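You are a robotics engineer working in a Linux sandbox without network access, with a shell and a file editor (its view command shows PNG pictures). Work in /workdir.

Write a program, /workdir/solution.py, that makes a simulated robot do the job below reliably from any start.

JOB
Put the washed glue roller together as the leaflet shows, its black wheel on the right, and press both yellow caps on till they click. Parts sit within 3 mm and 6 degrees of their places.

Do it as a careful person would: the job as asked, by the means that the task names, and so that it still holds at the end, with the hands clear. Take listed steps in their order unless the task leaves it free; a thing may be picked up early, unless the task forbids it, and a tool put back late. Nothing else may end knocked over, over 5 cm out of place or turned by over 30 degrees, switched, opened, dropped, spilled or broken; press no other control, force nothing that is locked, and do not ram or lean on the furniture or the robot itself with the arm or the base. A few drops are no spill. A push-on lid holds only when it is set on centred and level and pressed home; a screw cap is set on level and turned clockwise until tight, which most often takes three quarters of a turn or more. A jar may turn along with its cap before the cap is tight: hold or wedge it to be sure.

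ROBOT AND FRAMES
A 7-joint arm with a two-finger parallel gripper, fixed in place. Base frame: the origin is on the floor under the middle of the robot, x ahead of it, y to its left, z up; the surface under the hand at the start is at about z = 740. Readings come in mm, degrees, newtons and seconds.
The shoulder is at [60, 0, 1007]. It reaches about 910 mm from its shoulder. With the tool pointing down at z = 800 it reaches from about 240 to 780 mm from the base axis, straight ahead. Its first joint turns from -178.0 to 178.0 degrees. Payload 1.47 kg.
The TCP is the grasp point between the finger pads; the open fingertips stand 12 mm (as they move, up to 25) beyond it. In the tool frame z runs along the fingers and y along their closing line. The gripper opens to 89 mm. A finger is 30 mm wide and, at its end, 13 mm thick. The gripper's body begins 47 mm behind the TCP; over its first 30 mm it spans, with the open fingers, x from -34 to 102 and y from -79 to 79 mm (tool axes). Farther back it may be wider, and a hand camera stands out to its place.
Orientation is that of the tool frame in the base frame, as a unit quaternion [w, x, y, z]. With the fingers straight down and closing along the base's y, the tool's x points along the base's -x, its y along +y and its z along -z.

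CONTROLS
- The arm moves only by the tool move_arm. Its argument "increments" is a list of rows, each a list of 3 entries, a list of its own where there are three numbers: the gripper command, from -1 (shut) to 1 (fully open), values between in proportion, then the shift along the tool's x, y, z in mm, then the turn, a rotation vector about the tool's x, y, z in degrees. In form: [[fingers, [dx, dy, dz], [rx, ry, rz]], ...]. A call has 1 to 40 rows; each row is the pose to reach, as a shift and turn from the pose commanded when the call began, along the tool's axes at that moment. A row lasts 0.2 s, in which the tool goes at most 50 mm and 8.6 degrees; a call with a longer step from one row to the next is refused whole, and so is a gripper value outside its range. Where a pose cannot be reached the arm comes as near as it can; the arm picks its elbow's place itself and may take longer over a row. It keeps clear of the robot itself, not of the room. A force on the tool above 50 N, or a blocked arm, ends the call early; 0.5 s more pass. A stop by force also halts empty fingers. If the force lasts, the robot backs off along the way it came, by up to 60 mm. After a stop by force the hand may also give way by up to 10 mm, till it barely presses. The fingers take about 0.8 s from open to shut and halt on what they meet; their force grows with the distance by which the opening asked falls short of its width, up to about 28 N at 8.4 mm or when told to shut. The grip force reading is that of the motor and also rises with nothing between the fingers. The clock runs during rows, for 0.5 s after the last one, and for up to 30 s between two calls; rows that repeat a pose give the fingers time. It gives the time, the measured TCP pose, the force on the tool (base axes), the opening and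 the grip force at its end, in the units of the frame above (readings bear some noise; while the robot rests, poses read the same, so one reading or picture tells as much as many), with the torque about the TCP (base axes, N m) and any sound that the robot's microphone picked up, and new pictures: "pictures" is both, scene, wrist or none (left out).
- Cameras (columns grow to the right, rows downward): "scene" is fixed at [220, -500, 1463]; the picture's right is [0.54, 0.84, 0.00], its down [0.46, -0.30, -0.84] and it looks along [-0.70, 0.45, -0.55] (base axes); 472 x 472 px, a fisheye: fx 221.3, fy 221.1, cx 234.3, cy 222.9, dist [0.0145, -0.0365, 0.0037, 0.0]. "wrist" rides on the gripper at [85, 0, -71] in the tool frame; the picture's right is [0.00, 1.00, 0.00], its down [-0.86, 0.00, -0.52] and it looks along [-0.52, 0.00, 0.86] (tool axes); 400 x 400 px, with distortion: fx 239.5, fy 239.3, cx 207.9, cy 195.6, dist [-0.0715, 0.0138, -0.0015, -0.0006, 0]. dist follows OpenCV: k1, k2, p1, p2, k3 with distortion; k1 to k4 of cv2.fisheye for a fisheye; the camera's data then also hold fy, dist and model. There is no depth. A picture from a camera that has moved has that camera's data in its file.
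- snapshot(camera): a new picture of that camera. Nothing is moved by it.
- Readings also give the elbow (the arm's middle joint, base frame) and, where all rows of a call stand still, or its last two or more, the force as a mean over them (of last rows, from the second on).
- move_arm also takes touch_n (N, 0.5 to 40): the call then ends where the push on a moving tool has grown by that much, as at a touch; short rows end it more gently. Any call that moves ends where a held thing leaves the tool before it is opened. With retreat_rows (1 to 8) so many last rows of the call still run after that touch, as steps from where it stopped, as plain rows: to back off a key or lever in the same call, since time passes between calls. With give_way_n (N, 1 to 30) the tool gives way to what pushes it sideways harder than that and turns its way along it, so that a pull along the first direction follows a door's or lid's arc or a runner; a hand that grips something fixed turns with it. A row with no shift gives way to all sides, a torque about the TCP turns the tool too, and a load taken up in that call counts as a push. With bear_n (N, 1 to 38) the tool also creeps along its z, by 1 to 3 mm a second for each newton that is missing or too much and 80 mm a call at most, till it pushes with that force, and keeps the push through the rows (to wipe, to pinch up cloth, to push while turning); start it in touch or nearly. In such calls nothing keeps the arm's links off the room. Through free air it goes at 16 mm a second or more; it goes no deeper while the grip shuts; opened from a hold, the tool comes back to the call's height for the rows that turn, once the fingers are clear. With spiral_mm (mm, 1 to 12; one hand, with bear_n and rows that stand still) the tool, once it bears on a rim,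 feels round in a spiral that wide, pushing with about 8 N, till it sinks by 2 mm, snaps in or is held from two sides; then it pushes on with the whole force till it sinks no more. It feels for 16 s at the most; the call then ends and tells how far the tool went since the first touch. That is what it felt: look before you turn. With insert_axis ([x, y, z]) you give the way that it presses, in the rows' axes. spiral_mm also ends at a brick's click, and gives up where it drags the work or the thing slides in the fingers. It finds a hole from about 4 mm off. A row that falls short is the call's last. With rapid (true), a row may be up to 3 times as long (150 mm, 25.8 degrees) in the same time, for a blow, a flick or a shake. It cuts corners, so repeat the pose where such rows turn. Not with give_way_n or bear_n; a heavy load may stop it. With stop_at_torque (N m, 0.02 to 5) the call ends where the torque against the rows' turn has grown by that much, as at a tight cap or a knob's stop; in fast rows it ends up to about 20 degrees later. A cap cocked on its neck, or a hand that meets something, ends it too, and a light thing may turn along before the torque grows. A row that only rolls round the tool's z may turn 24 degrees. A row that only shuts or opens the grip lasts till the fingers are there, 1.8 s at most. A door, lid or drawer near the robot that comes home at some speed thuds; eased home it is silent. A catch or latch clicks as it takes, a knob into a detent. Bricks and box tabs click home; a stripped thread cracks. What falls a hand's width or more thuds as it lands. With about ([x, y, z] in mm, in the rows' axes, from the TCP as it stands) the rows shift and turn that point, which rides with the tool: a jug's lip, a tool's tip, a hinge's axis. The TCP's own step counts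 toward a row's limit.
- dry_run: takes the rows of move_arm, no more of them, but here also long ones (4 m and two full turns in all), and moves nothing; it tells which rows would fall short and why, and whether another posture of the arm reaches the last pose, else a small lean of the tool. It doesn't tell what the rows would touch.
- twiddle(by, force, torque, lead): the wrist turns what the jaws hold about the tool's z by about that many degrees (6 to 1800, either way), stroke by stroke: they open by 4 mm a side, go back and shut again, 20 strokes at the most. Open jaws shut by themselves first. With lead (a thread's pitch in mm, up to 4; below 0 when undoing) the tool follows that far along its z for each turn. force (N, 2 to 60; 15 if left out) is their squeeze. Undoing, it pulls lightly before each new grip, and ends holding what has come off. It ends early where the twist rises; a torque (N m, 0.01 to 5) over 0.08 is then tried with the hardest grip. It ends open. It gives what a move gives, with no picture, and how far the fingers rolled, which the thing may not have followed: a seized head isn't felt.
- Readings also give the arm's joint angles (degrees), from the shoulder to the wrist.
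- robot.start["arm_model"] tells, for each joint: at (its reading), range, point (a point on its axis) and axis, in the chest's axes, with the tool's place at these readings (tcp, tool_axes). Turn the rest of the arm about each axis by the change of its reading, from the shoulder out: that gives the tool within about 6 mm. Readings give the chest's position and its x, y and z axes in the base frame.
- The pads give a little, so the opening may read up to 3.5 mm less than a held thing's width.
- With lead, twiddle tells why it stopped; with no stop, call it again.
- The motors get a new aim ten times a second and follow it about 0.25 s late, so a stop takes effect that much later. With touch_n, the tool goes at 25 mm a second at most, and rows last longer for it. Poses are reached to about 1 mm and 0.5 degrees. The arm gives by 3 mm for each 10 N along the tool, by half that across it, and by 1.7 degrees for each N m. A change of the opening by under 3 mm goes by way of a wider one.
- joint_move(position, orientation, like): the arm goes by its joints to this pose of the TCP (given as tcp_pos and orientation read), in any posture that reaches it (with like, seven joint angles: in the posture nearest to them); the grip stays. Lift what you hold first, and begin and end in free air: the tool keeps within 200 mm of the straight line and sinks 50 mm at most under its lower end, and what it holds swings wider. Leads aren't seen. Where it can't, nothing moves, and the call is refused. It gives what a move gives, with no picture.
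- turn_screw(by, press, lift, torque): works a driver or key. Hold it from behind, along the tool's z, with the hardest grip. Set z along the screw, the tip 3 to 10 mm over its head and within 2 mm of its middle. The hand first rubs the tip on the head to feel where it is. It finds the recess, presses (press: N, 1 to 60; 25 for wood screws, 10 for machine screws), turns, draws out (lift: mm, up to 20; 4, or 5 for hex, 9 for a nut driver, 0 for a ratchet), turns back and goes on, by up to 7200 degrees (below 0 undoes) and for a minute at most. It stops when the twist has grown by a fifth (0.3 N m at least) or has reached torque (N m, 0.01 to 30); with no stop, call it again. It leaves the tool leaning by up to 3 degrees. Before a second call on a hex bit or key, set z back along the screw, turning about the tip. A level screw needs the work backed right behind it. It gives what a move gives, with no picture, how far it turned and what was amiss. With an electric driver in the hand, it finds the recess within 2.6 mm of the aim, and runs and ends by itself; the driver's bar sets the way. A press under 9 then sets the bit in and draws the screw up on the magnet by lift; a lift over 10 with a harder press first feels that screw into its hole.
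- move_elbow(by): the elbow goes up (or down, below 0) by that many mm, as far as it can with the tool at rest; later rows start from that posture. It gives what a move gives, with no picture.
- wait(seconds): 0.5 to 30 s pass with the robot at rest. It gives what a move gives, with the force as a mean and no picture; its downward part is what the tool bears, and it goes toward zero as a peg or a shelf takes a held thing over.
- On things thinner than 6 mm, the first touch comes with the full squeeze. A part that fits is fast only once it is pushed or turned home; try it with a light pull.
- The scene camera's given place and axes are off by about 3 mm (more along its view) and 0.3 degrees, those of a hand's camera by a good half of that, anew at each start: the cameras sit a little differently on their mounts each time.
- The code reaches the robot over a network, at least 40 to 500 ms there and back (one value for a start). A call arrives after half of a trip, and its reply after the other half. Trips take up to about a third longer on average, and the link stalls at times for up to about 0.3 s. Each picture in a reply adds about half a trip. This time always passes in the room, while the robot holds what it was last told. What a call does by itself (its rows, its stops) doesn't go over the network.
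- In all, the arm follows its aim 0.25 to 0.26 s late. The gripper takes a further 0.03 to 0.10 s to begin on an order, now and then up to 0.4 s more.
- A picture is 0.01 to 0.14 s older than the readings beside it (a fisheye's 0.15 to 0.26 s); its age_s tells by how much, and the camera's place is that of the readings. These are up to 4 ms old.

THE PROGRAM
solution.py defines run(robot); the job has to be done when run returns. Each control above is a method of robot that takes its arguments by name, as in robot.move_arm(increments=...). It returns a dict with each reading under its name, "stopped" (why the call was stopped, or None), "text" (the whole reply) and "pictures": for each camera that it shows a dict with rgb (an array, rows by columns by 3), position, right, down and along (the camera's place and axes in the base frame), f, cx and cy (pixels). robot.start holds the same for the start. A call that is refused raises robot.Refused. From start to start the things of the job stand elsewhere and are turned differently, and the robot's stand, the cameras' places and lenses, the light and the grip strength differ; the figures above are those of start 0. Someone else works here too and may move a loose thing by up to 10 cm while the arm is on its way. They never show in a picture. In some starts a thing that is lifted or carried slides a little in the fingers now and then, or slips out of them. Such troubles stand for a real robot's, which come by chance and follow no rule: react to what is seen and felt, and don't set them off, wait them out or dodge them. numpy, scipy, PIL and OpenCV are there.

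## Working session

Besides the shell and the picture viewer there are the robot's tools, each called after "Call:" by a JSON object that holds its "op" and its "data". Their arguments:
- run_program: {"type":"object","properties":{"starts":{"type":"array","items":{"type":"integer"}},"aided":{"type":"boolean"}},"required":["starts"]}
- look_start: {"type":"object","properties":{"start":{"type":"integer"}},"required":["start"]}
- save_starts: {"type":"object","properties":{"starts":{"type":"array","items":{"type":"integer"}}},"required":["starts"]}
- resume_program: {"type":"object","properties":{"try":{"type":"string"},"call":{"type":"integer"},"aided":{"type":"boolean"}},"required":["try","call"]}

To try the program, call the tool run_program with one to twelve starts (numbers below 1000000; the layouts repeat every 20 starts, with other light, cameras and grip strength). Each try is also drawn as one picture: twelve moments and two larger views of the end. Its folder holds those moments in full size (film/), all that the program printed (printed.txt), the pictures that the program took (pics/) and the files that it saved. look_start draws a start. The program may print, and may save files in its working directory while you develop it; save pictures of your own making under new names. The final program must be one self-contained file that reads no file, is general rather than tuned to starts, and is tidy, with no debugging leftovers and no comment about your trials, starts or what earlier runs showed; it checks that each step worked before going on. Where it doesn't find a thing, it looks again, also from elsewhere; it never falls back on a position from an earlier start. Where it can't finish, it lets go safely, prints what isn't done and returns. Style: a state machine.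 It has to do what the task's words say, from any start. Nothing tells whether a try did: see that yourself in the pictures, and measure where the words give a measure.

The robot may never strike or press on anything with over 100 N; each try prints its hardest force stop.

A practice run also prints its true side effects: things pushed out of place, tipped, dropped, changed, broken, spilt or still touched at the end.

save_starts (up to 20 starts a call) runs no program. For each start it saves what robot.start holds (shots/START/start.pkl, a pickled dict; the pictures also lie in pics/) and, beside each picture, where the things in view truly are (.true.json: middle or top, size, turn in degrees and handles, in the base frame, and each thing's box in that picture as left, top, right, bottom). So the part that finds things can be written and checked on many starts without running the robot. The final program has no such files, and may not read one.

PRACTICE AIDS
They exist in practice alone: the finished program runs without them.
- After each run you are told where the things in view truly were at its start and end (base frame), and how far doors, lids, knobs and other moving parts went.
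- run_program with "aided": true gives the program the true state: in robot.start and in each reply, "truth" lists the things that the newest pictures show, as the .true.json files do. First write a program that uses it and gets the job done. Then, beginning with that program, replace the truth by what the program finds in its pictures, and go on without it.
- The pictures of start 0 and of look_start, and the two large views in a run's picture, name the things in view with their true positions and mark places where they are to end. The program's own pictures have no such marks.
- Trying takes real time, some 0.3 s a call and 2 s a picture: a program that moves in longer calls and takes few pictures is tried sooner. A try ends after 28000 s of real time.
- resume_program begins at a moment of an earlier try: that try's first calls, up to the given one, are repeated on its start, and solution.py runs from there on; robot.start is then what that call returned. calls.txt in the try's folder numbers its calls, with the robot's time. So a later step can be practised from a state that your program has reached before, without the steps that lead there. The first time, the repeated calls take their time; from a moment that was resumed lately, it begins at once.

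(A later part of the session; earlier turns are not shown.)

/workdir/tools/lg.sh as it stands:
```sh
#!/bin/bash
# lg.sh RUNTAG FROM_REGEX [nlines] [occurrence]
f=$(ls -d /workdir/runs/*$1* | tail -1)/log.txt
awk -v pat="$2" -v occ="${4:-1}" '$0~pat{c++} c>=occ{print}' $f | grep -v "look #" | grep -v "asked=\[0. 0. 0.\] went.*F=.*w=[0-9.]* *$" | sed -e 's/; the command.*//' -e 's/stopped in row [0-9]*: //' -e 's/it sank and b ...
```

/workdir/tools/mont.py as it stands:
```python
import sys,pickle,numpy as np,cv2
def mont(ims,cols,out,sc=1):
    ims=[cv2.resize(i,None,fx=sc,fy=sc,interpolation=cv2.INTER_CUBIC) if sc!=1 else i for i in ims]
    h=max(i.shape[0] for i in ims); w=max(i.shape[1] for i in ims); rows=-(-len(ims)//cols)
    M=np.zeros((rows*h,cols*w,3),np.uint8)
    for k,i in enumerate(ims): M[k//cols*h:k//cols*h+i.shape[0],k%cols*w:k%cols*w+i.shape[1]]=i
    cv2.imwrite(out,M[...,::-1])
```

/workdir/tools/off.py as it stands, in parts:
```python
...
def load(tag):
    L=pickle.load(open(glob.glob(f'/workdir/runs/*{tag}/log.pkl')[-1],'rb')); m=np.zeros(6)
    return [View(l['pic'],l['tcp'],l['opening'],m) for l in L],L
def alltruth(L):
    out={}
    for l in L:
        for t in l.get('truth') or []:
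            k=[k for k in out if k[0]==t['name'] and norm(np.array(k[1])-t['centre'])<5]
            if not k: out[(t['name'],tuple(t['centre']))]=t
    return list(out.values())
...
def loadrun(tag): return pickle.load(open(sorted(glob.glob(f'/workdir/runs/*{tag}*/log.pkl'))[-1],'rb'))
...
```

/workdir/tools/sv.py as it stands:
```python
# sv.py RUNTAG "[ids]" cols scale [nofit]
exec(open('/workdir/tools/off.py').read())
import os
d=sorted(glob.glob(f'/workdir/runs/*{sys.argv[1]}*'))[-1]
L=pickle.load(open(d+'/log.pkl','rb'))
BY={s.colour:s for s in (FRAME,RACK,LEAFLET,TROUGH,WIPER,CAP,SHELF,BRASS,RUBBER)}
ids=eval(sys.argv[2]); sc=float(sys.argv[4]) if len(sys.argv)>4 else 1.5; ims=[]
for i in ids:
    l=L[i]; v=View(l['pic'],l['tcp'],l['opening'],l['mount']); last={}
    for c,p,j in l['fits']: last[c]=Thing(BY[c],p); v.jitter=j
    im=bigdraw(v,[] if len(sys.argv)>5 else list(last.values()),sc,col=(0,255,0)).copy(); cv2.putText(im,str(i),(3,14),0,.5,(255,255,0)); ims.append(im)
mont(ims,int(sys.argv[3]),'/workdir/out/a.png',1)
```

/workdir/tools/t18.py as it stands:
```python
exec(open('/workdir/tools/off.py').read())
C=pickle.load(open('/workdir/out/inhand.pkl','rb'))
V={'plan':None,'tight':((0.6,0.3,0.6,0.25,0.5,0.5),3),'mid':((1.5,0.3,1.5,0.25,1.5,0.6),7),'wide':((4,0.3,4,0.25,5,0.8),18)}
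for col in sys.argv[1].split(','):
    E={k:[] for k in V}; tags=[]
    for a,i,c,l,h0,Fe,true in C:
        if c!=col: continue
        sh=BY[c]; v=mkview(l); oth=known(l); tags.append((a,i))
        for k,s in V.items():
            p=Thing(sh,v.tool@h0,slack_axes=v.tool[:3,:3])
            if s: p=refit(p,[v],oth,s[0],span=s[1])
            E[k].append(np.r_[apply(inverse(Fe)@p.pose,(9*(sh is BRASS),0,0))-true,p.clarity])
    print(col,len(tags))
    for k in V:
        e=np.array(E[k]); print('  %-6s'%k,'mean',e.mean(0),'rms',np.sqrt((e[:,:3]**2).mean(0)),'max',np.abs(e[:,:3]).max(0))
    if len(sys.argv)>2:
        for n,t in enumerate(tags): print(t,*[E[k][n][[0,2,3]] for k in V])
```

```bash
cd /workdir; export OMP_NUM_THREADS=1 OPENBLAS_NUM_THREADS=1; sed -i "s/^V=.*/V={'mid':((1.5,0.3,1.5,0.25,1.5,0.6),7),'z':((0.8,0.3,2.5,0.25,1.5,0.6),12),'z2':((1.0,0.3,3,0.25,1.0,0.6),14),'z3':((1.0,0.3,2,0.25,1.5,0.6),14),'z4':((0.6,0.3,2.5,0.25,0.6,0.6),14)}/" tools/t18.py; python3 tools/t18.py black,brass,yellow,grey; python3 tools/t18.py yellow 1 | tail -63 | sed 's/  */ /g' | cut -c1-140 | awk 'NR%2' 
```

```text
black 58
  mid    mean [0.43 0.68 0.5  0.37] rms [0.78 0.81 0.91] max [2.13 1.55 2.21]
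  z      mean [0.67 0.67 0.67 0.37] rms [1.02 0.79 1.49] max [2.35 1.55 6.69]
  z2     mean [0.47 0.66 0.76 0.36] rms [0.8  0.78 1.88] max [2.07 1.55 7.49]
  z3     mean [0.62 0.68 0.45 0.37] rms [0.98 0.81 0.86] max [2.39 1.55 2.22]
  z4     mean [0.57 0.66 0.77 0.35] rms [0.93 0.78 1.92] max [2.28 1.55 7.05]
brass 41
  mid    mean [ 0.09  0.51 -0.    0.28] rms [0.37 0.66 1.  ] max [1.05 1.3  2.25]
  z      mean [0.07 0.49 0.08 0.28] rms [0.39 0.65 1.31] max [1.13 1.29 2.96]
  z2     mean [0.12 0.46 0.15 0.28] rms [0.38 0.63 1.43] max [1.08 1.3  2.89]
  z3     mean [ 0.08  0.5  -0.02  0.28] rms [0.36 0.65 1.25] max [1.1  1.29 2.7 ]
  z4     mean [0.   0.49 0.09 0.28] rms [0.38 0.64 1.21] max [1.23 1.31 2.64]
yellow 63
  mid    mean [0.14 0.41 0.27 0.46] rms [0.44 1.27 1.57] max [0.89 4.06 4.56]
  z      mean [ 0.13  0.07 -0.16  0.46] rms [0.42 0.94 1.25] max [0.9  2.51 3.76]
  z2     mean [ 0.13  0.12 -0.13  0.46] rms [0.42 0.93 1.17] max [0.91 2.59 4.  ]
  z3     mean [ 0.13  0.17 -0.06  0.47] rms [0.43 0.98 1.18] max [0.91 2.4  3.45]
  z4     mean [ 0.13  0.03 -0.2   0.45] rms [0.42 0.96 1.34] max [0.89 2.53 3.94]
grey 45
  mid    mean [0.38 0.53 0.4  0.43] rms [0.86 0.66 0.57] max [1.67 1.37 1.24]
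  z      mean [0.3  0.53 0.39 0.42] rms [0.95 0.66 0.56] max [2.09 1.36 1.29]
  z2     mean [0.35 0.53 0.38 0.43] rms [0.9  0.66 0.55] max [2.1  1.36 1.22]
  z3     mean [0.35 0.53 0.4  0.43] rms [0.9  0.66 0.57] max [2.09 1.37 1.27]
  z4     mean [0.35 0.53 0.38 0.42] rms [0.92 0.66 0.56] max [2.01 1.38 1.24]
('s/018_start4', 55) [ 0.02 -1.36 0.48] [ 0.01 -1.11 0.48] [ 0.01 -1.16 0.48] [ 0.02 -1.19 0.48] [ 0.02 -1.13 0.47]
('s/018_start4', 57) [-0.89 -1.04 0.51] [-0.9 -0.82 0.52] [-0.88 -0.9 0.52] [-0.89 -0.88 0.52] [-0.89 -0.88 0.51]
('s/018_start4', 66) [-0.04 -1.67 0.52] [-0.08 -1.79 0.53] [-0.06 -1.53 0.5 ] [-0.04 -1.76 0.51] [-0.09 -1.75 0.47]
('s/018_start4', 68) [-0.06 -2.06 0.5 ] [-0.06 -2.26 0.51] [-0.05 -2. 0.48] [-0.06 -2.15 0.5 ] [-0.07 -2.3 0.45]
('s/018_start5', 77) [0.62 0.49 0.52] [0.6 0.33 0.5 ] [0.6 0.28 0.5 ] [0.59 0.36 0.51] [0.6 0.28 0.51]
('s/018_start5', 79) [0.82 0.47 0.47] [0.83 0.34 0.46] [0.83 0.33 0.48] [0.82 0.41 0.49] [0.83 0.34 0.47]
('s/018_start5', 81) [0.22 0.15 0.54] [ 0.23 -0.06 0.53] [ 0.22 -0.06 0.54] [0.23 0.01 0.54] [ 0.23 -0.07 0.55]
('s/018_start5', 90) [0.62 4.22 0.34] [0.53 0.4 0.54] [0.52 0.21 0.55] [0.56 0.99 0.52] [0.52 0.37 0.54]
('s/018_start5', 92) [0.73 4.43 0.28] [0.58 0.49 0.48] [0.57 0.29 0.48] [0.65 1.12 0.44] [0.56 0.43 0.46]
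('s/018_start7', 55) [ 0.42 -0.26 0.54] [ 0.34 -0.37 0.55] [ 0.33 -0.39 0.55] [ 0.43 -0.35 0.54] [ 0.41 -0.39 0.55]
('s/018_start7', 57) [ 0.07 -0.67 0.52] [ 0.07 -0.73 0.52] [ 0.06 -0.79 0.52] [ 0.06 -0.72 0.52] [ 0.04 -0.7 0.52]
('s/018_start7', 66) [ 0.1 -1.45 0.6 ] [ 0.11 -1.47 0.6 ] [ 0.11 -1.5 0.6 ] [ 0.1 -1.46 0.6 ] [ 0.1 -1.42 0.6 ]
('s/018_start9', 64) [0.33 0.1 0.34] [ 0.32 -0.66 0.34] [ 0.32 -0.65 0.33] [ 0.32 -0.44 0.34] [ 0.32 -0.79 0.34]
('s/018_start9', 66) [0.59 0.66 0.36] [ 0.58 -0.4 0.34] [ 0.58 -0.28 0.34] [ 0.58 -0.06 0.35] [ 0.59 -0.57 0.32]
('s/018_start9', 75) [ 0.48 -1.13 0.35] [ 0.49 -0.89 0.35] [ 0.49 -0.91 0.35] [ 0.49 -0.96 0.35] [ 0.49 -0.9 0.35]
('s/019_start0', 58) [-0.16 -0.43 0.56] [-0.17 -0.48 0.56] [-0.17 -0.42 0.56] [-0.17 -0.45 0.56] [-0.17 -0.53 0.55]
('s/019_start0', 67) [0.79 0.3 0.41] [ 0.75 -0.24 0.4 ] [ 0.77 -0.05 0.41] [0.77 0.01 0.4 ] [ 0.75 -0.52 0.39]
('s/019_start1', 92) [ 0.69 -1.13 0.53] [ 0.69 -1.59 0.52] [ 0.67 -1.43 0.52] [ 0.66 -1.41 0.52] [ 0.66 -1.83 0.5 ]
('s/019_start1', 94) [ 0.74 -1.23 0.53] [ 0.74 -1.68 0.53] [ 0.74 -1.51 0.53] [ 0.74 -1.49 0.53] [ 0.74 -1.92 0.52]
('s/019_start1', 103) [ 0.89 -0.28 0.51] [ 0.9 -0.41 0.52] [ 0.91 -0.24 0.51] [ 0.91 -0.35 0.52] [ 0.89 -0.3 0.48]
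('/019_start10', 64) [-0.41 1.67 0.34] [-0.41 1.79 0.34] [-0.4 1.84 0.36] [-0.4 1.59 0.35] [-0.41 1.88 0.33]
('/019_start10', 66) [0.08 0.65 0.31] [0.07 0.72 0.31] [0.07 0.85 0.31] [0.07 1.12 0.31] [0.07 0.63 0.29]
('/019_start10', 75) [-0.27 2.17 0.4 ] [-0.29 3.76 0.44] [-0.28 4. 0.42] [-0.28 3.45 0.43] [-0.29 3.94 0.42]
('/019_start11', 85) [-0.68 0.62 0.47] [-0.65 0.11 0.46] [-0.64 0.15 0.46] [-0.66 0.28 0.46] [-0.64 0.03 0.46]
('/019_start11', 87) [ 0.17 -0.32 0.52] [ 0.19 -1.1 0.46] [ 0.19 -0.93 0.48] [ 0.19 -0.84 0.49] [ 0.19 -1.23 0.45]
('/019_start11', 96) [-0.03 -0.98 0.46] [-0.02 -1.51 0.44] [-0.03 -1.33 0.45] [-0.02 -1.32 0.45] [-0.02 -1.6 0.43]
('/019_start11', 98) [-0.34 -1. 0.53] [-0.35 -1.73 0.49] [-0.34 -1.45 0.51] [-0.35 -1.46 0.51] [-0.35 -1.94 0.45]
('/019_start14', 85) [-0.07 0.32 0.45] [-0.01 1.73 0.4 ] [-0.02 1.5 0.41] [-0.02 1.29 0.42] [-0.01 2.14 0.37]
('/019_start14', 87) [-0.08 0.7 0.47] [-0.02 2.12 0.41] [-0.05 1.88 0.43] [-0.08 1.66 0.44] [-0.07 2.45 0.4 ]
('/019_start14', 100) [0.46 1.78 0.34] [0.51 0.26 0.38] [0.49 0.25 0.36] [0.5 0.58 0.37] [0.5 0.19 0.36]
('/019_start14', 102) [0.23 1.91 0.34] [ 0.24 -0.23 0.39] [ 0.24 -0.23 0.37] [0.24 0.16 0.38] [ 0.24 -0.31 0.37]
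('/019_start14', 104) [0.24 1.93 0.26] [0.27 0. 0.31] [ 0.28 -0.02 0.3 ] [0.26 0.39 0.3 ] [ 0.27 -0.06 0.29]
```

```bash
cd /workdir; tools/lg.sh 019_start11 "== locate .right cap" 34; echo ...; tools/lg.sh 019_start11 "== locate .right cap" 48 6; python3 - <<'E'
exec(open('/workdir/tools/off.py').read())
L=loadrun('019_start11')
for i in range(50,84):
    print(i,[(t['centre'],t['yaw'],t.get('tilt')) for t in L[i]['truth'] if t['name']=='bearing cap'],end=' | ')
print([t for t in alltruth(L) if 'leaflet' in t['name']])
E
```

```text
== locate [right cap] t=332.2 cpu=82
 fit yellow [54, 55] moved=[-0.9 0.5 0. -0. -0. 0.8] sup=0.85/156 cr=0.73 cl=0.61
 fit yellow [54, 55] moved=[0.6 -0.2 0.6 -4.1 -2.1 -0.6] sup=1.00/164 cr=0.90 cl=0.72
 misfit 0.9 mm 4.6 deg [0.6 -0.2 0.6]
== choose_grasp [right cap] t=343.0 cpu=83
 plan w=28+9 lean=34/28 drop=0 cost=10.6 staging=True at=[376. 737. 777.]
== pick [right cap] t=343.0 cpu=85
 fit yellow [56] moved=[-0.2 0.7 -0. -0. 0. -0.] sup=0.96/91 cr=0.81 cl=0.67
 mv t=355.0 {touch_n: 5} asked=[20.3 16.1 -40.2] went=[19.4 16.5 -40.] F=[-0.7, 0.3, 0.2] w=37.0 
 fit yellow [57] moved=[0.5 1.1 -0.1 0. -0. 0.3] sup=0.50/104 cr=0.32 cl=0.29
 mv t=357.2 {touch_n: 5} asked=[12.7 6.9 -19.4] went=[13.2 8. -20.4] F=[-0.7, -0.2, 0.5] w=37.0 
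!! Trouble(the fingers did not close on it)
== recover [right cap] t=360.0 cpu=86
 mv t=366.3 {give_way_n: 3, touch_n: 20} asked=[-3.2 -7.4 115.1] went=[-4.4 -7.6 116.3] F=[0.2, -0.5, -0.8] w=37.1 
== locate [right cap] t=366.3 cpu=86
 fit yellow [58, 59] moved=[0. -0.2 0. 0. -0. 0.4] sup=0.97/158 cr=0.86 cl=0.72
 fit yellow [58, 59] moved=[-0.2 0. 0.7 0.8 -0.2 0.1] sup=0.94/161 cr=0.83 cl=0.70
== choose_grasp [right cap] t=376.4 cpu=87
 plan w=28+9 lean=34/28 drop=0 cost=14.7 staging=True at=[376. 737. 777.]
== pick [right cap] t=376.4 cpu=89
 fit yellow [60] moved=[0.2 0.6 0. -0. 0.1 -0.7] sup=0.93/72 cr=0.75 cl=0.65
 mv t=388.1 {touch_n: 5} asked=[23.1 15.1 -40.1] went=[24.5 12.7 -39.2] F=[-0.2, 0.1, 0.5] w=36.6 
 fit yellow [61] moved=[0. -0.4 -0.1 -0.1 0.1 -1.4] sup=0.57/104 cr=0.44 cl=0.31
 mv t=390.3 {touch_n: 5} asked=[8.8 8.7 -19.1] went=[8.2 8.9 -19.6] F=[0.4, 0.4, 0.4] w=36.6 
!! Trouble(the fingers did not close on it)
== recover [right cap] t=393.5 cpu=90
 mv t=399.5 {give_way_n: 3, touch_n: 20} asked=[-3.2 -7.4 112.6] went=[-4.2 -5.3 111.7] F=[0.0, -0.9, 0.0] w=37.1 
== locate [right cap] t=399.5 cpu=90
 fit yellow [62, 63] moved=[0.2 0.7 -0. -0. 0. -0.3] sup=0.99/163 cr=0.87 cl=0.73
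 fit yellow [62, 63] moved=[0.1 0. -0.9 -0.2 -0. -0.] sup=0.99/162 cr=0.88 cl=0.74
== choose_grasp [right cap] t=409.7 cpu=91
 plan w=28+9 lean=34/28 drop=0 cost=18.6 staging=True at=[376. 738. 777.]
== pick [right cap] t=409.7 cpu=93
 fit yellow [64] moved=[-0. 0.7 -0.1 -0. 0. -0.4] sup=0.85/71 cr=0.71 cl=0.61
...
== locate [right cap] t=500.4 cpu=104
 fit yellow [74, 75] moved=[0.1 0.4 -0. -0. 0. -0.1] sup=0.99/162 cr=0.91 cl=0.72
 fit yellow [74, 75] moved=[0. 0. -0.4 0.1 -0.4 0.] sup=0.99/158 cr=0.91 cl=0.73
== choose_grasp [right cap] t=510.3 cpu=104
 plan w=28+9 lean=34/28 drop=0 cost=29.8 staging=True at=[375. 739. 777.]
== pick [right cap] t=510.3 cpu=109
 fit yellow [76] moved=[0.4 -0.1 -0.1 -0. 0. -0.6] sup=0.86/73 cr=0.71 cl=0.62
 mv t=524.0 {touch_n: 5} asked=[22.1 15.8 -40.7] went=[20.3 17.9 -43.7] F=[-0.3, 0.8, 0.9] w=37.0 
 fit yellow [77] moved=[-1. 1. -0.1 0. -0. 0.5] sup=0.50/104 cr=0.31 cl=0.27
 mv t=526.2 {touch_n: 5} asked=[10.3 7.2 -16.1] went=[11.9 5. -15.4] F=[0.8, -0.7, 0.1] w=37.0 
 mv t=530.4 {give_way_n: 3, touch_n: 20} asked=[0. 0. 45.] went=[-0.7 -0.3 41.] F=[0.5, 0.1, 1.0] w=29.0 lift=47.4 
 fit yellow [78] moved=[0.5 0.7 -0.2 -0. 0.1 0.] sup=0.38/61 cr=0.17 cl=0.19
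 fit yellow [78] moved=[0.9 -0.1 -2.6 -0.1 2.1 0.1] sup=0.53/59 cr=0.23 cl=0.28
 HOLD [0.3 0. -2.7 -0.1 2.1 0.1] cl=0.28
== set_down [right cap] t=530.4 cpu=110
 fit yellow [79] moved=[0.2 0.1 -0.1 -0. 0. 0.1] sup=0.57/54 cr=0.28 cl=0.22
 fit yellow [79] moved=[-1.7 -1. -3.3 0. 10.4 0.1] sup=0.55/49 cr=0.38 cl=0.30
 HOLD [-2. 0. -3.3 0. 10.4 0.1] cl=0.30
 mv t=537.9 {touch_n: 4} asked=[-2.3 -2.2 -10.8] went=[-3.7 -2.4 -9.9] F=[-0.2, -0.4, 0.1] w=29.0 lift=10.9 
 mv t=540.2 {touch_n: 3} asked=[0. 0. -15.] went=[0.1 -0.4 -6.7] F=[0.4, 0.2, -0.5] w=29.0 lift=4.2 TOUCH
 mv t=544.3 {give_way_n: 3, touch_n: 20} asked=[0. 0. 40.] went=[-1.5 -1.2 39.6] F=[-0.1, -0.1, 0.5] w=34.7 
== locate [right cap] t=544.3 cpu=110
 fit yellow [80, 81] moved=[0.1 2.4 -0.1 0. -0. 5.6] sup=0.88/240 cr=0.75 cl=0.52
 fit yellow [80, 81] moved=[0.1 -0.3 -0.9 1. -0.9 -0.] sup=0.86/240 cr=0.74 cl=0.54
== choose_grasp [right cap] t=554.3 cpu=111
 plan w=20+20 lean=0/0 drop=0 cost=0.0 staging=False at=[204. 556. 771.]
== pick [right cap] t=554.3 cpu=112
 fit yellow [82] moved=[-0.3 0.3 -0.1 0. -0. -0.8] sup=0.76/104 cr=0.58 cl=0.48
 mv t=563.4 {touch_n: 5} asked=[0.4 -0.5 -48.3] went=[0.7 -0.9 -48.2] F=[-1.0, -0.2, 0.0] w=40.0 
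 fit yellow [83] moved=[0. -0.7 -0.2 0. 0. 0.2] sup=0.84/102 cr=0.61 cl=0.50
 mv t=565.6 {touch_n: 5} asked=[-0.8 -0.4 -21.4] went=[-0.3 -0.8 -21.6] F=[0.3, 0.8, 0.2] w=40.0 
 mv t=570.0 {give_way_n: 3, touch_n: 20} asked=[0. -0. 45.] went=[1.1 1.5 44.9] F=[0.5, -0.7, -0.2] w=19.6 lift=-53.5 
 fit yellow [84] moved=[-0.5 0.8 -0.8 -0. 0. -0.] sup=0.98/49 cr=0.56 cl=0.58
 fit yellow [84] moved=[-0.3 0.5 -1.4 0.5 -0. -0.] sup=1.00/49 cr=0.55 cl=0.61
== carry [right cap] t=570.0 cpu=113
== insert [right cap] t=574.9 cpu=113
 fit yellow [85] moved=[-0.1 -0.1 -0.1 0.1 0. 0.1] sup=0.80/49 cr=0.62 cl=0.46
 fit yellow [85] moved=[0. -0.1 -0.3 0.2 0. 0.1] sup=0.80/49 cr=0.63 cl=0.47
 fit red [85] moved=[0.6 0.8 -0.4 -0. -0. 0.1] sup=0.85/340 cr=0.76 cl=0.45
 mv t=577.2 {touch_n: 8} asked=[-0.5 -0.8 -16.1] went=[-0.5 0.8 -17.7] F=[0.3, 0.6, -0.1] w=19.6 lift=10.5 
 fit yellow [86] moved=[-0.1 0.2 -0.2 0.1 -0. -0.1] sup=0.94/51 cr=0.73 cl=0.55
 fit yellow [86] moved=[-0.6 0.7 0.5 1.1 0. -0.1] sup=0.98/51 cr=0.77 cl=0.56
 fit red [86] moved=[-0.6 0.2 -0.1 -0. -0. 0.1] sup=0.74/278 cr=0.62 cl=0.42
 mv t=579.0 {touch_n: 8} asked=[-0.4 -1.4 0.7] went=[0.9 -2.6 -0.2] F=[1.2, -0.6, -0.3] w=19.6 lift=10.3 
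 fit yellow [87] moved=[-0.1 0.1 -0. -0. -0. 0.] sup=0.88/49 cr=0.69 cl=0.50
 fit yellow [87] moved=[-0.9 1. 1.1 0.7 0. 0.] sup=0.90/51 cr=0.71 cl=0.52
 fit red [87] moved=[-0.8 0.8 0. -0. -0. -0.] sup=0.78/286 cr=0.66 cl=0.43
 mv t=580.8 {touch_n: 8} asked=[-1.1 0.6 1.2] went=[-0.8 1.1 1.4] F=[-0.2, 0.5, -0.2] w=19.6 lift=11.7 
50 [([384.0, 738.0, 750.0], -120.0, 0), ([315.0, 557.0, 750.0], -127.0, 0)] | 51 [([384.0, 738.0, 750.0], -120.0, 0), ([315.0, 557.0, 750.0], -127.0, 0)] | 52 [([384.0, 738.0, 750.0], -120.0, 0), ([315.0, 557.0, 750.0], -127.0, 0)] | 53 [([384.0, 738.0, 750.0], -120.0, 0), ([315.0, 557.0, 750.0], -127.0, 0)] | 54 [([384.0, 738.0, 750.0], -120.0, 0), ([315.0, 557.0, 750.0], -127.0, 0)] | 55 [([384.0, 738.0, 750.0], -120.0, 0), ([315.0, 557.0, 750.0], -127.0, 0)] | 56 [([384.0, 738.0, 750.0], -120.0, 0), ([315.0, 557.0, 750.0], -127.0, 0)] | 57 [([384.0, 738.0, 750.0], -120.0, 0), ([315.0, 557.0, 750.0], -127.0, 0)] | 58 [([384.0, 738.0, 750.0], -120.0, 0), ([315.0, 557.0, 750.0], -127.0, 0)] | 59 [([384.0, 738.0, 750.0], -120.0, 0), ([315.0, 557.0, 750.0], -127.0, 0)] | 60 [([384.0, 738.0, 750.0], -120.0, 0), ([315.0, 557.0, 750.0], -127.0, 0)] | 61 [([384.0, 738.0, 750.0], -120.0, 0), ([315.0, 557.0, 750.0], -127.0, 0)] | 62 [([384.0, 738.0, 750.0], -120.0, 0), ([315.0, 557.0, 750.0], -127.0, 0)] | 63 [([384.0, 738.0, 750.0], -120.0, 0), ([315.0, 557.0, 750.0], -127.0, 0)] | 64 [([384.0, 738.0, 750.0], -120.0, 0), ([315.0, 557.0, 750.0], -127.0, 0)] | 65 [([384.0, 738.0, 750.0], -120.0, 0), ([315.0, 557.0, 750.0], -127.0, 0)] | 66 [([382.0, 740.0, 750.0], -120.0, 0), ([315.0, 557.0, 750.0], -127.0, 0)] | 67 [([382.0, 740.0, 750.0], -120.0, 0), ([315.0, 557.0, 750.0], -127.0, 0)] | 68 [([382.0, 740.0, 750.0], -120.0, 0), ([315.0, 557.0, 750.0], -127.0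, 0)] | 69 [([382.0, 740.0, 750.0], -120.0, 0), ([315.0, 557.0, 750.0], -127.0, 0)] | 70 [([383.0, 740.0, 750.0], -119.0, 0), ([315.0, 557.0, 750.0], -127.0, 0)] | 71 [([383.0, 740.0, 750.0], -119.0, 0), ([315.0, 557.0, 750.0], -127.0, 0)] | 72 [([383.0, 740.0, 750.0], -119.0, 0), ([315.0, 557.0, 750.0], -127.0, 0)] | 73 [([383.0, 740.0, 750.0], -119.0, 0), ([315.0, 557.0, 750.0], -127.0, 0)] | 74 [([383.0, 740.0, 750.0], -119.0, 0), ([315.0, 557.0, 750.0], -127.0, 0)] | 75 [([383.0, 740.0, 750.0], -119.0, 0), ([315.0, 557.0, 750.0], -127.0, 0)] | 76 [([383.0, 740.0, 750.0], -119.0, 0), ([315.0, 557.0, 750.0], -127.0, 0)] | 77 [([383.0, 740.0, 750.0], -119.0, 0), ([315.0, 557.0, 750.0], -127.0, 0)] | 78 [([384.0, 739.0, 793.0], -118.0, 5), ([315.0, 557.0, 750.0], -127.0, 0)] | 79 [([201.0, 555.0, 771.0], -148.0, 12), ([315.0, 557.0, 750.0], -127.0, 0)] | 80 [([204.0, 556.0, 750.0], -145.0, 0), ([315.0, 557.0, 750.0], -127.0, 0)] | 81 [([204.0, 556.0, 750.0], -145.0, 0), ([315.0, 557.0, 750.0], -127.0, 0)] | 82 [([204.0, 556.0, 750.0], -145.0, 0), ([315.0, 557.0, 750.0], -127.0, 0)] | 83 [([204.0, 556.0, 750.0], -145.0, 0), ([315.0, 557.0, 750.0], -127.0, 0)] | [{'name': 'roller leaflet', 'centre': [607.0, 590.0, 873.0], 'size': [420.0, 193.0, 265.0], 'yaw': -40.0, 'tilt': 0, 'foot_top_z': [740.0, 1005.0]}]
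```

```bash
cd /workdir; grep -A8 "== pick .right cap" runs/019_start11/log.txt | grep "asked=\[0. 0. 0.\]" | sed 's/asked.*w=/w=/' | tr '\n' ';' | cut -c1-900; echo; grep "asked=\[0. 0. 0.\]" runs/019_start11/log.txt | awk -F't=' '{split($2,a," "); if (a[1]>355 && a[1]<531) print}' | sed 's/{}.*w=/w=/' | tr '\n' ';'; python3 tools/sv.py 019_start11 "[55,56,57,78]" 2 1.8
```

```text
   mv t=351.7 {} w=37.0  ;   mv t=358.6 {} w=30.5  ;   mv t=384.9 {} w=36.6  ;   mv t=391.9 {} w=30.7  ;   mv t=418.1 {} w=37.2  ;   mv t=425.1 {} w=30.8  ;   mv t=451.8 {} w=37.3  ;   mv t=458.7 {} w=30.5  ;   mv t=486.1 {} w=36.9  ;   mv t=493.0 {} w=30.7  ;   mv t=520.8 {} w=37.0  ;   mv t=527.6 {} w=29.4  ;   mv t=560.1 {} w=40.0  ;   mv t=567.2 {} w=19.6  ;

   mv t=358.6 w=30.5  ;   mv t=360.0 w=37.1  ;   mv t=367.9 w=88.6  ;   mv t=384.9 w=36.6  ;   mv t=391.9 w=30.7  ;   mv t=393.5 w=37.1  ;   mv t=401.1 w=88.6  ;   mv t=418.1 w=37.2  ;   mv t=425.1 w=30.8  ;   mv t=426.5 w=37.1  ;   mv t=434.1 w=89.0  ;   mv t=451.8 w=37.3  ;   mv t=458.7 w=30.5  ;   mv t=460.1 w=37.4  ;   mv t=467.8 w=88.2  ;   mv t=486.1 w=36.9  ;   mv t=493.0 w=30.7  ;   mv t=494.4 w=37.3  ;   mv t=502.0 w=88.9  ;   mv t=520.8 w=37.0  ;   mv t=527.6 w=29.4  ;
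```

View /workdir/out/a.png

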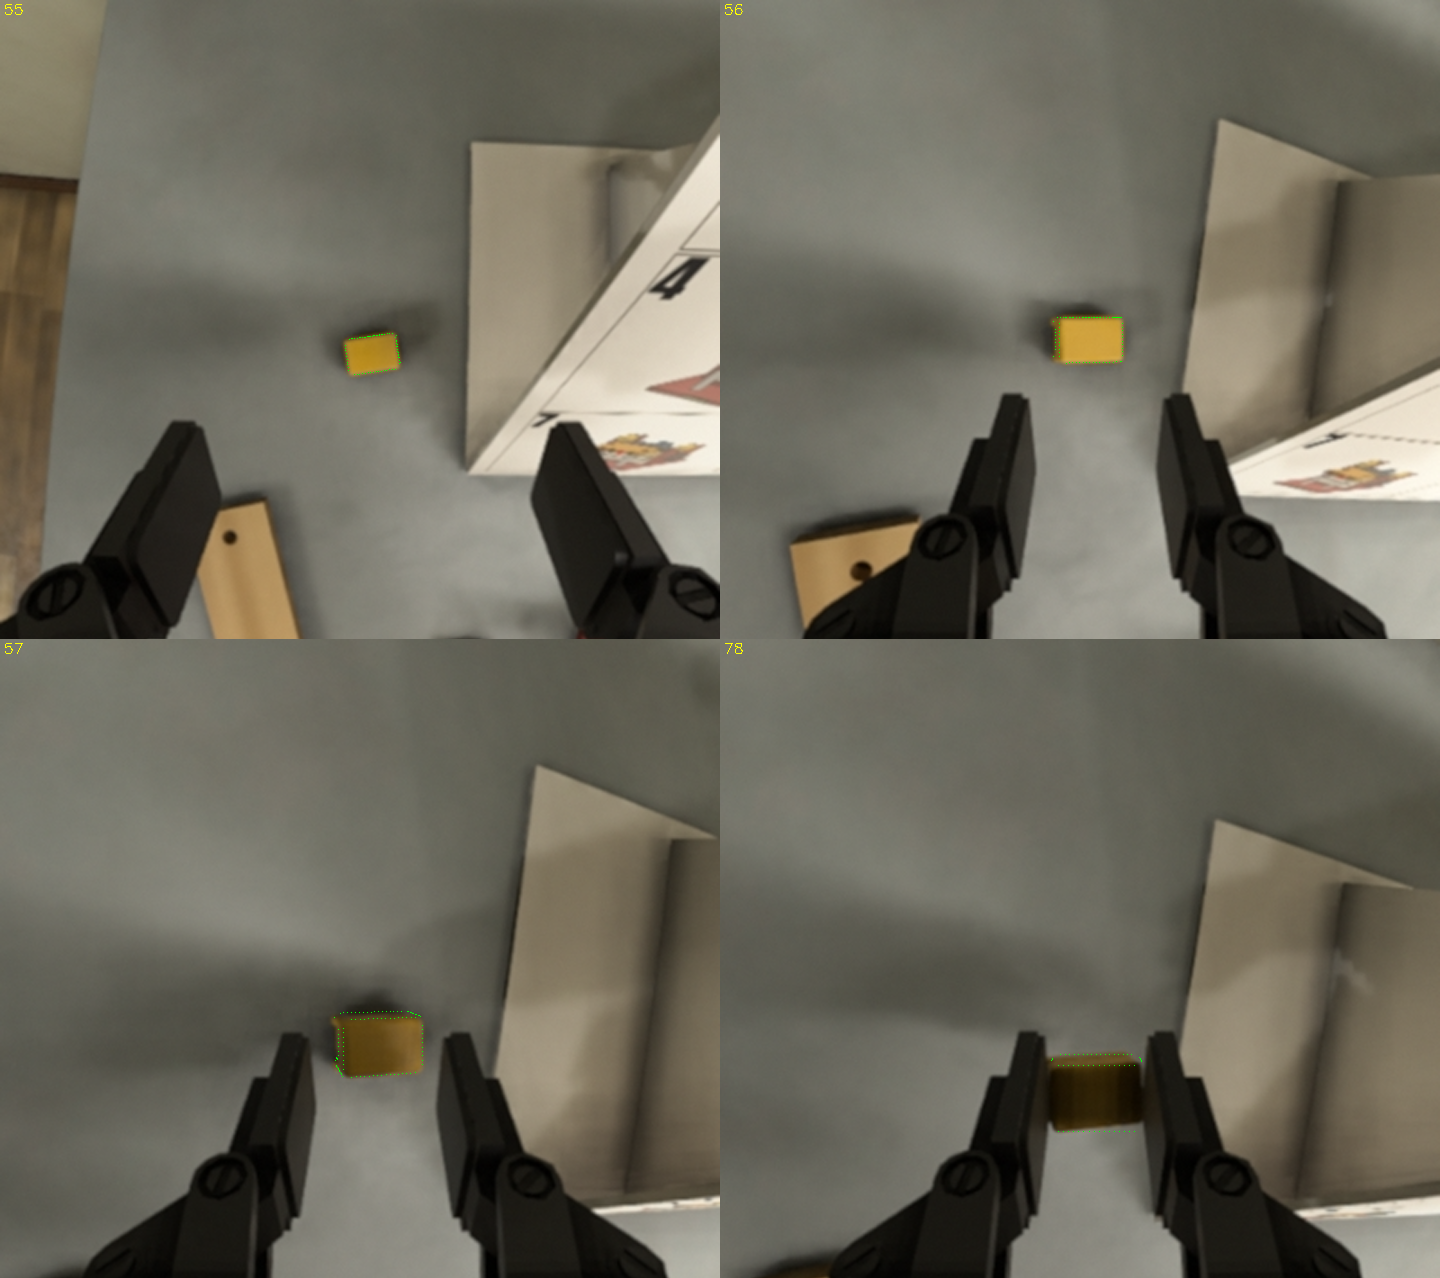

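```bash
cd /workdir; tools/lg.sh 019_start1/ "== locate .wiper" 1 >/dev/null 2>&1; awk '/== locate .wiper/{c++} c>=1{print}' runs/019_start1/log.txt | grep -v "look #" | sed -e 's/; the command.*//' -e 's/stopped in row [0-9]*: //' -e "s/'//g" -e 's/  */ /g' -e 's/\[ /[/g' -e 's/ \]/]/g' -e 's/asked=\[0. 0. 0.\] went.*F=/F=/' | cut -c1-150 | head -112; python3 - <<'E'
exec(open('/workdir/tools/off.py').read())
L=pickle.load(open('/workdir/runs/019_start1/log.pkl','rb')); last=None
for i in range(20,60):
    s=[(t['centre'],t['yaw'],t.get('tilt')) for t in L[i]['truth'] if t['name']=='glue wiper']
    if s!=last: print(i,s,end=' | ')
    last=s
E
```

```text
== locate [wiper] t=195.5 cpu=60
 fit blue [26, 27] moved=[-4.4 -1. -0. 0. 0. 4.7] sup=0.25/353 cr=0.04 cl=0.10
 search blue -> [458.2 -142.5 765.8] [40. -33. -74.] sup=0.98 cr=0.81 14s
 fit blue [26, 27] moved=[-0.3 -0.1 -0.1 3.5 0. 0.1] sup=1.00/445 cr=0.96 cl=0.72
 misfit 0.3 mm 3.5 deg [-0.3 -0.1 -0.1]
== choose_grasp [wiper] t=207.2 cpu=76
 plan w=32+20 lean=30/21 drop=0 cost=11.2 staging=False at=[451. -144. 798.]
== pick [wiper] t=207.2 cpu=76
 mv t=228.9 {} F=[-0.1, -0.7, 0.8] w=52.1 
 fit blue [28] moved=[0. -0.1 -0.4 -0. -0.1 -0.] sup=0.93/220 cr=0.87 cl=0.62
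 mv t=233.0 {touch_n: 5} asked=[24.4 4.5 -44.8] went=[23.8 4.1 -45.4] F=[-0.7, -0.6, 0.2] w=52.1 
 fit blue [29] moved=[-0.5 -0.5 -0.1 -0. -0.1 -0.1] sup=0.94/174 cr=0.87 cl=0.61
 mv t=235.9 {touch_n: 5} asked=[10.6 1.7 -18.4] went=[11.8 1.8 -16.6] F=[0.3, 0.1, 0.5] w=52.1 
 mv t=237.7 {} F=[0.6, -0.3, 0.5] w=32.3 
 mv t=240.1 {give_way_n: 3, touch_n: 20} asked=[-0. 0. 45.] went=[0.2 0.3 28.] F=[-0.8, 0.1, 0.4] w=0.0 lift=-19.6 the held thing left the tool
!! Trouble(it slipped out of the fingers)
== recover [wiper] t=240.1 cpu=77
 mv t=243.8 {give_way_n: 3, touch_n: 20} asked=[0. 0. 62.9] went=[-0.5 -1. 62.8] F=[-0.3, -0.8, 0.1] w=0.0 
== locate [wiper] t=243.8 cpu=77
 mv t=246.1 {} F=[0.1, 0.8, 0.4] w=88.8 
 fit blue [30, 31] moved=[7.1 1.3 -0. 0. -0. -6.8] sup=0.26/303 cr=0.15 cl=0.09
 search blue -> [450.9 -144.5 765.9] [40. -33. -74.] sup=0.85 cr=0.70 15s
 fit blue [30, 31] moved=[1. 0.2 2.3 -2.3 0. -0.2] sup=0.94/454 cr=0.91 cl=0.66
 misfit 2.5 mm 2.3 deg [1. 0.2 2.3]
== choose_grasp [wiper] t=253.1 cpu=93
 plan w=32+9 lean=24/22 drop=0 cost=15.7 staging=False at=[448. -145. 801.]
== pick [wiper] t=253.1 cpu=95
 mv t=276.7 {} F=[-0.3, -0.1, 0.4] w=41.4 
 fit blue [32] moved=[-0.1 -0.3 -0.4 -0. -0. -0.] sup=0.92/223 cr=0.86 cl=0.57
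 mv t=280.6 {touch_n: 5} asked=[18.2 3.6 -43.6] went=[17.4 2.3 -42.4] F=[-0.2, -0.4, -0.1] w=41.4 
 fit blue [33] moved=[0.3 0. 0. -0. -0. -0.] sup=0.91/200 cr=0.85 cl=0.53
 mv t=283.4 {touch_n: 5} asked=[10.5 3.1 -20.6] went=[11.6 5. -20.9] F=[0.1, 0.7, 0.0] w=41.4 
 mv t=285.1 {} F=[-0.2, 0.3, 0.8] w=32.0 
 mv t=288.0 {give_way_n: 3, touch_n: 20} asked=[0. 0. 45.] went=[-1.3 -2.3 43.4] F=[0.6, -0.1, 0.0] w=0.0 lift=-2.9 
!! Trouble(it slipped out of the fingers)
== recover [wiper] t=288.0 cpu=96
 mv t=289.1 {give_way_n: 3, touch_n: 20} asked=[0. -0. 45.8] went=[0. 0. -0.2] F=[0.6, 0.6, 0.0] w=0.0 the held thing left the tool
!! Trouble(the hand met something on its way)
== recover [wiper] t=289.1 cpu=96
 mv t=292.1 {give_way_n: 3, touch_n: 20} asked=[0. -0. 46.] went=[-0.1 0.8 46.1] F=[0.5, 0.0, 0.4] w=0.0 
== locate [wiper] t=292.1 cpu=96
 mv t=294.4 {} F=[-0.1, 0.3, 1.1] w=88.9 
 fit blue [34, 35] moved=[8. 5.1 0. 0. -0. 3.] sup=0.24/315 cr=0.13 cl=0.09
 search blue -> [465.6 -147.3 749.] [68. 71. 71.] sup=0.89 cr=0.72 13s
 fit blue [34, 35] moved=[0.4 0.7 2.7 -4.3 0.3 -0.3] sup=0.98/451 cr=0.95 cl=0.69
 misfit 2.8 mm 4.3 deg [0.4 0.7 2.7]
== choose_grasp [wiper] t=302.0 cpu=111
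 plan w=32+20 lean=37/49 drop=0 cost=18.4 staging=True at=[477. -146. 780.]
== pick [wiper] t=302.0 cpu=112
 mv t=324.2 {} F=[-0.5, 0.2, -0.1] w=52.3 
 fit blue [36] moved=[0.6 0.2 -0.5 0. -0.6 -0.1] sup=0.69/196 cr=0.65 cl=0.43
 mv t=328.0 {touch_n: 5} asked=[-28.6 -0.1 -38.7] went=[-28.5 1.7 -37.4] F=[-0.1, 0.0, -0.3] w=52.3 
 fit blue [37] moved=[1.4 0.8 0.3 0. 0.2 -0.] sup=0.48/184 cr=0.40 cl=0.29
 mv t=330.8 {touch_n: 5} asked=[-12.9 -1.7 -17.6] went=[-14.2 -2.6 -17.4] F=[-0.6, -0.2, 0.8] w=52.3 
 mv t=332.6 {} F=[-0.8, 0.7, -0.4] w=0.1 
 mv t=334.6 {} F=[1.1, -0.7, 0.4] w=51.7 
!! Trouble(the fingers did not close on it)
== recover [wiper] t=334.6 cpu=113
 mv t=341.0 {give_way_n: 3, touch_n: 20} asked=[-0. 0. 109.7] went=[0.5 1.7 110.5] F=[0.2, -0.3, -0.5] w=51.7 
== locate [wiper] t=341.0 cpu=113
 mv t=342.8 {} F=[-0.7, 0.7, 0.1] w=88.6 
 fit blue [38, 39] moved=[-0.1 -0.8 -0.1 0. -0.2 -0.] sup=0.95/450 cr=0.92 cl=0.67
 fit blue [38, 39] moved=[-0.1 0. -0.8 1.8 -0. 0.] sup=0.98/445 cr=0.94 cl=0.71
== choose_grasp [wiper] t=351.4 cpu=114
 plan w=32+20 lean=37/49 drop=0 cost=22.3 staging=True at=[477. -147. 780.]
== pick [wiper] t=351.4 cpu=116
 mv t=361.6 {} F=[-0.2, -0.7, -0.2] w=51.7 
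 fit blue [40] moved=[0.4 0.1 -0.7 -0. -0.1 -0.] sup=0.64/196 cr=0.59 cl=0.42
 mv t=365.4 {touch_n: 5} asked=[-26.2 -0.9 -39.2] went=[-24.8 -0.4 -39.9] F=[0.7, 0.0, 0.7] w=51.7 
 fit blue [41] moved=[-7.2 -1.6 -0.2 -0. 0.3 0.] sup=0.50/179 cr=0.45 cl=0.33
 mv t=368.4 {touch_n: 5} asked=[-21.7 -2.4 -17.3] went=[-21.6 -2.1 -15.1] F=[0.7, 0.0, -0.3] w=51.7 
 mv t=370.3 {} F=[0.1, -0.5, 0.9] w=0.1 
 mv t=372.1 {} F=[0.3, 0.5, 0.1] w=51.6 
!! Trouble(the fingers did not close on it)
== recover [wiper] t=372.1 cpu=116
 mv t=378.5 {give_way_n: 3, touch_n: 20} asked=[-0. 0. 109.] went=[1. -1.6 107.2] F=[-0.7, 0.2, 0.0] w=51.6 
== locate [wiper] t=378.5 cpu=116
 mv t=380.3 {} F=[-0.6, -0.3, 1.4] w=88.6 
 fit blue [42, 43] moved=[-1.2 6.5 -0. 0. -0.1 -0.] sup=0.94/449 cr=0.91 cl=0.67
 fit blue [42, 43] moved=[0. -0.1 -0.3 1.1 0.1 -0.1] sup=0.98/445 cr=0.95 cl=0.68
 misfit 0.3 mm 1.1 deg [0. -0.1 -0.3]
== choose_grasp [wiper] t=389.7 cpu=118
 plan w=32+20 lean=37/49 drop=0 cost=26.0 staging=True at=[476. -140. 780.]
== pick [wiper] t=389.7 cpu=119
 mv t=400.1 {} F=[0.4, -0.3, 0.4] w=51.4 
 fit blue [44] moved=[0.9 -1.1 -0.5 0. -0. -0.] sup=0.68/199 cr=0.63 cl=0.46
 mv t=403.9 {touch_n: 5} asked=[-26.1 -2.8 -40.1] went=[-26.7 -1.7 -38.4] F=[0.5, -1.0, 0.6] w=51.4 
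 fit blue [45] moved=[-4.6 0.8 0.1 -0. 0. 0.] sup=0.49/191 cr=0.46 cl=0.34
 mv t=407.1 {touch_n: 5} asked=[-17.5 -0.2 -19.] went=[-15.2 -2.8 -19.9] F=[-0.2, -0.7, -0.8] w=51.4 
 mv t=408.9 {} F=[0.3, -0.3, 0.2] w=31.9 
 mv t=412.0 {give_way_n: 3, touch_n: 20} asked=[0. 0. 45.] went=[-1. 0.9 43.1] F=[0.3, -0.1, 0.2] w=31.9 lift=27.7 
 fit blue [46] moved=[0.2 0.1 0.3 1. 0.2 0.3] sup=0.52/154 cr=0.48 cl=0.33
 fit blue [46] moved=[3.2 0.2 -0.4 4.4 0.1 0.4] sup=0.99/159 cr=0.90 cl=0.67
 HOLD [0.1 -0.7 3.2 4.4 0.1 0.4] cl=0.67
== set_down [wiper] t=412.0 cpu=120
 fit blue [47] moved=[-0.1 -0.1 -0.1 -0.1 -0.1 0.] sup=1.00/159 cr=0.85 cl=0.73
 fit blue [47] moved=[-0.1 -0.1 -0.1 -0.1 -0.2 0.] sup=1.00/159 cr=0.85 cl=0.73
 mv t=423.1 {touch_n: 4} asked=[1.4 0.8 -14.2] went=[3.6 2.2 -14.2] F=[0.8, 0.1, -0.1] w=31.9 lift=10.0 
 mv t=426.1 {touch_n: 3} asked=[0. 0. -15.] went=[-1.6 -1.2 -10.2] F=[-0.1, 0.1, 0.6] w=31.9 lift=-0.1 TOUCH
 mv t=427.8 {} F=[0.5, 0.3, -0.4] w=37.7 
 mv t=430.6 {give_way_n: 3, touch_n: 20} asked=[0. -0. 40.] went=[0.8 1.6 41.1] F=[0.4, 0.3, -0.7] w=37.7 
== locate [wiper] t=430.6 cpu=121
 mv t=432.4 {} F=[0.4, 0.1, 0.1] w=88.9 
 fit blue [48, 49] moved=[-2.4 0.9 -0.1 -0. -0. -1.4] sup=0.29/436 cr=0.17 cl=0.18
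 search blue -> [613.2 -302.6 741.4] [2. 126. 126.] sup=0.96 cr=0.79 9s
 fit blue [48, 49] moved=[-0. -0. -0.1 0.3 -0. -0.4] sup=0.96/443 cr=0.93 cl=0.66
 misfit 0.1 mm 0.5 deg [-0. -0. -0.1]
== choose_grasp [wiper] t=441.5 cpu=131
 plan w=32+20 lean=37/53 drop=0 cost=19.4 staging=True at=[614. -291. 769.]
== pick [wiper] t=441.5 cpu=132
 mv t=459.4 {} F=[-0.2, -0.2, 0.0] w=51.9 
 fit blue [50] moved=[0.5 0.6 0.3 -0. 0.3 -0.] sup=1.00/199 cr=0.93 cl=0.76
20 [([458.0, -143.0, 765.0], -79.0, 51)] | 30 [([452.0, -145.0, 767.0], -78.0, 44)] | 34 [([466.0, -147.0, 749.0], -87.0, 90)] | 38 [([466.0, -148.0, 749.0], -87.0, 90)] | 42 [([465.0, -142.0, 749.0], -87.0, 90)] | 46 [([465.0, -142.0, 794.0], -87.0, 90)] | 47 [([611.0, -329.0, 790.0], -180.0, 0)] | 48 [([614.0, -302.0, 741.0], 179.0, 90)] | 52 [([613.0, -302.0, 786.0], 179.0, 90)] | 53 [([612.0, -329.0, 790.0], 120.0, 0)] | 54 [([595.0, -338.0, 741.0], 124.0, 90)] | 58 [([595.0, -338.0, 787.0], 124.0, 90)] | 59 [([452.0, 103.0, 890.0], 100.0, 0)] | 
```

```bash
cd /workdir; tools/lg.sh '019_start1$' "x" 1 2>/dev/null; awk '/== locate .wiper/{c++} c>=7{print}' runs/019_start1/log.txt | grep -v "look #" | grep -v "asked=\[0. 0. 0.\]" | sed -e 's/; the command.*//' -e 's/stopped in row [0-9]*: //' -e "s/'//g" -e 's/  */ /g' -e 's/\[ /[/g' -e 's/ \]/]/g' | cut -c1-150 | head -44; python3 - <<'E'
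exec(open('/workdir/tools/off.py').read())
L=pickle.load(open('/workdir/runs/019_start1/log.pkl','rb'))
ims=[L[i]['pic']['rgb'][:355] for i in (26,35,47,57,59,61)]
mont(ims,3,'/workdir/out/a.png',1)
E
```

```text
== locate [wiper] t=489.9 cpu=133
 fit blue [54, 55] moved=[-3.4 -0.9 -0. 0. -0. 3.6] sup=0.27/440 cr=0.17 cl=0.20
 search blue -> [594.8 -337.8 741.7] [82. -44. -44.] sup=0.97 cr=0.80 11s
 fit blue [54, 55] moved=[-0. -0.1 0.6 1.2 -0. -0.2] sup=1.00/440 cr=0.96 cl=0.71
 misfit 0.6 mm 1.2 deg [-0. -0.1 0.6]
== choose_grasp [wiper] t=504.2 cpu=145
 plan w=32+20 lean=60/30 drop=20 cost=17.7 staging=False at=[578. -349. 766.]
== pick [wiper] t=504.2 cpu=146
 fit blue [56] moved=[-0.6 0.1 0.3 -0. 0.2 -0.] sup=1.00/211 cr=0.93 cl=0.74
 mv t=527.5 {touch_n: 5} asked=[33.5 25.7 -23.9] went=[33.2 27.7 -22.4] F=[-0.5, 0.4, -0.5] w=51.9 
 fit blue [57] moved=[-0.1 0.9 0.6 -0. -0.2 0.] sup=0.96/189 cr=0.89 cl=0.70
 mv t=530.3 {touch_n: 5} asked=[16.2 9.6 -11.3] went=[16.9 7. -13.4] F=[0.4, 0.6, -0.4] w=51.9 
 mv t=535.2 {give_way_n: 3, touch_n: 20} asked=[0. 0. 45.] went=[-0.1 0.7 45.5] F=[-1.1, -1.3, 0.1] w=31.9 lift=-27.4 
 fit blue [58] moved=[-0.1 0.2 0.2 0. 0.2 0.1] sup=0.86/143 cr=0.78 cl=0.66
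 fit blue [58] moved=[0.1 0.3 0.9 -2.7 0.3 0.2] sup=0.97/143 cr=0.87 cl=0.71
== carry [wiper] t=535.2 cpu=147
== insert [wiper] t=544.1 cpu=147
 fit blue [59] moved=[0.1 0.1 -0.1 -0.3 0.1 0.1] sup=0.93/144 cr=0.84 cl=0.64
 fit blue [59] moved=[0.7 0.2 -0.1 -2.4 0.1 0.1] sup=0.99/143 cr=0.88 cl=0.68
 fit red [59] moved=[-0.9 -0.2 -0.6 -0. 0. 0.] sup=0.93/569 cr=0.89 cl=0.51
 mv t=546.9 {touch_n: 8} asked=[0.8 -1.4 -13.5] went=[0. -0.9 -11.6] F=[0.0, 0.5, -0.3] w=31.9 lift=63.2 
 fit blue [60] moved=[0.1 0.1 -0.1 -0.2 0.1 0.] sup=0.91/144 cr=0.82 cl=0.62
 fit blue [60] moved=[0.7 0.2 -0.1 -2.3 0.1 0.1] sup=0.98/143 cr=0.88 cl=0.68
 fit red [60] moved=[-0.6 -0.3 -0.2 -0. -0. 0.1] sup=0.89/508 cr=0.85 cl=0.50
 mv t=549.4 {touch_n: 8} asked=[0.1 -1. -1.] went=[0.6 -0.3 -0.5] F=[1.0, -0.1, 0.2] w=31.9 lift=62.5 
 fit blue [61] moved=[0.1 0.1 -0.1 -0.2 0.1 0.] sup=0.91/144 cr=0.82 cl=0.61
 fit blue [61] moved=[0.7 0.2 -0.1 -2.3 0.1 0.1] sup=0.97/143 cr=0.87 cl=0.66
 fit red [61] moved=[0.1 -0.1 0.6 -0. -0. -0.] sup=0.90/490 cr=0.86 cl=0.49
 mv t=552.8 {touch_n: 3} asked=[0. 0. -12.] went=[0.8 -1.4 -5.9] F=[-0.4, 0.5, 0.8] w=31.9 lift=56.6 TOUCH
 mv t=581.0 {give_way_n: 3, touch_n: 20} asked=[0. 0. 56.3] went=[-0.9 0.7 56.7] F=[0.1, 0.2, 0.3] w=36.9 
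== check [wiper] t=581.0 cpu=150
 fit red [62, 63] moved=[-0.2 -0.1 0.1 0. 0. 0.] sup=0.92/1226 cr=0.88 cl=0.54
 fit blue [62, 63] moved=[0.2 -0.4 -1.1 -0.1 -0.3 0.1] sup=0.97/324 cr=0.81 cl=0.64
 misfit 1.2 mm 0.3 deg [0.2 -0.4 -1.1]
== locate [brass roller] t=589.1 cpu=151
 fit brass [64, 65] moved=[0.2 -2.9 -0.1 -0. 0. -0.2] sup=0.86/470 cr=0.72 cl=0.43
 fit brass [64, 65] moved=[-0.3 -0.1 -0.7 -0. 0.1 -0.] sup=0.87/469 cr=0.73 cl=0.44
== choose_grasp [brass roller] t=600.0 cpu=152
 plan w=39.8+20 lean=0/10 drop=21 cost=3.8 staging=False at=[343. -176. 794.]
== pick [brass roller] t=600.0 cpu=155
 fit brass [66] moved=[0.3 0.7 -0.2 -0. -0. -0.1] sup=0.81/227 cr=0.62 cl=0.32
 mv t=615.5 {touch_n: 5} asked=[0.3 0.5 -48.4] went=[0. 0.7 -47.6] F=[-0.6, -0.1, 0.5] w=60.0 
 fit brass [67] moved=[-0.6 0. 0.4 0. -0. 0.1] sup=0.72/213 cr=0.50 cl=0.24
 mv t=618.3 {touch_n: 5} asked=[-0.4 0.6 -21.3] went=[-0.4 -0.1 -20.6] F=[0.0, 0.4, 0.5] w=60.0 
```

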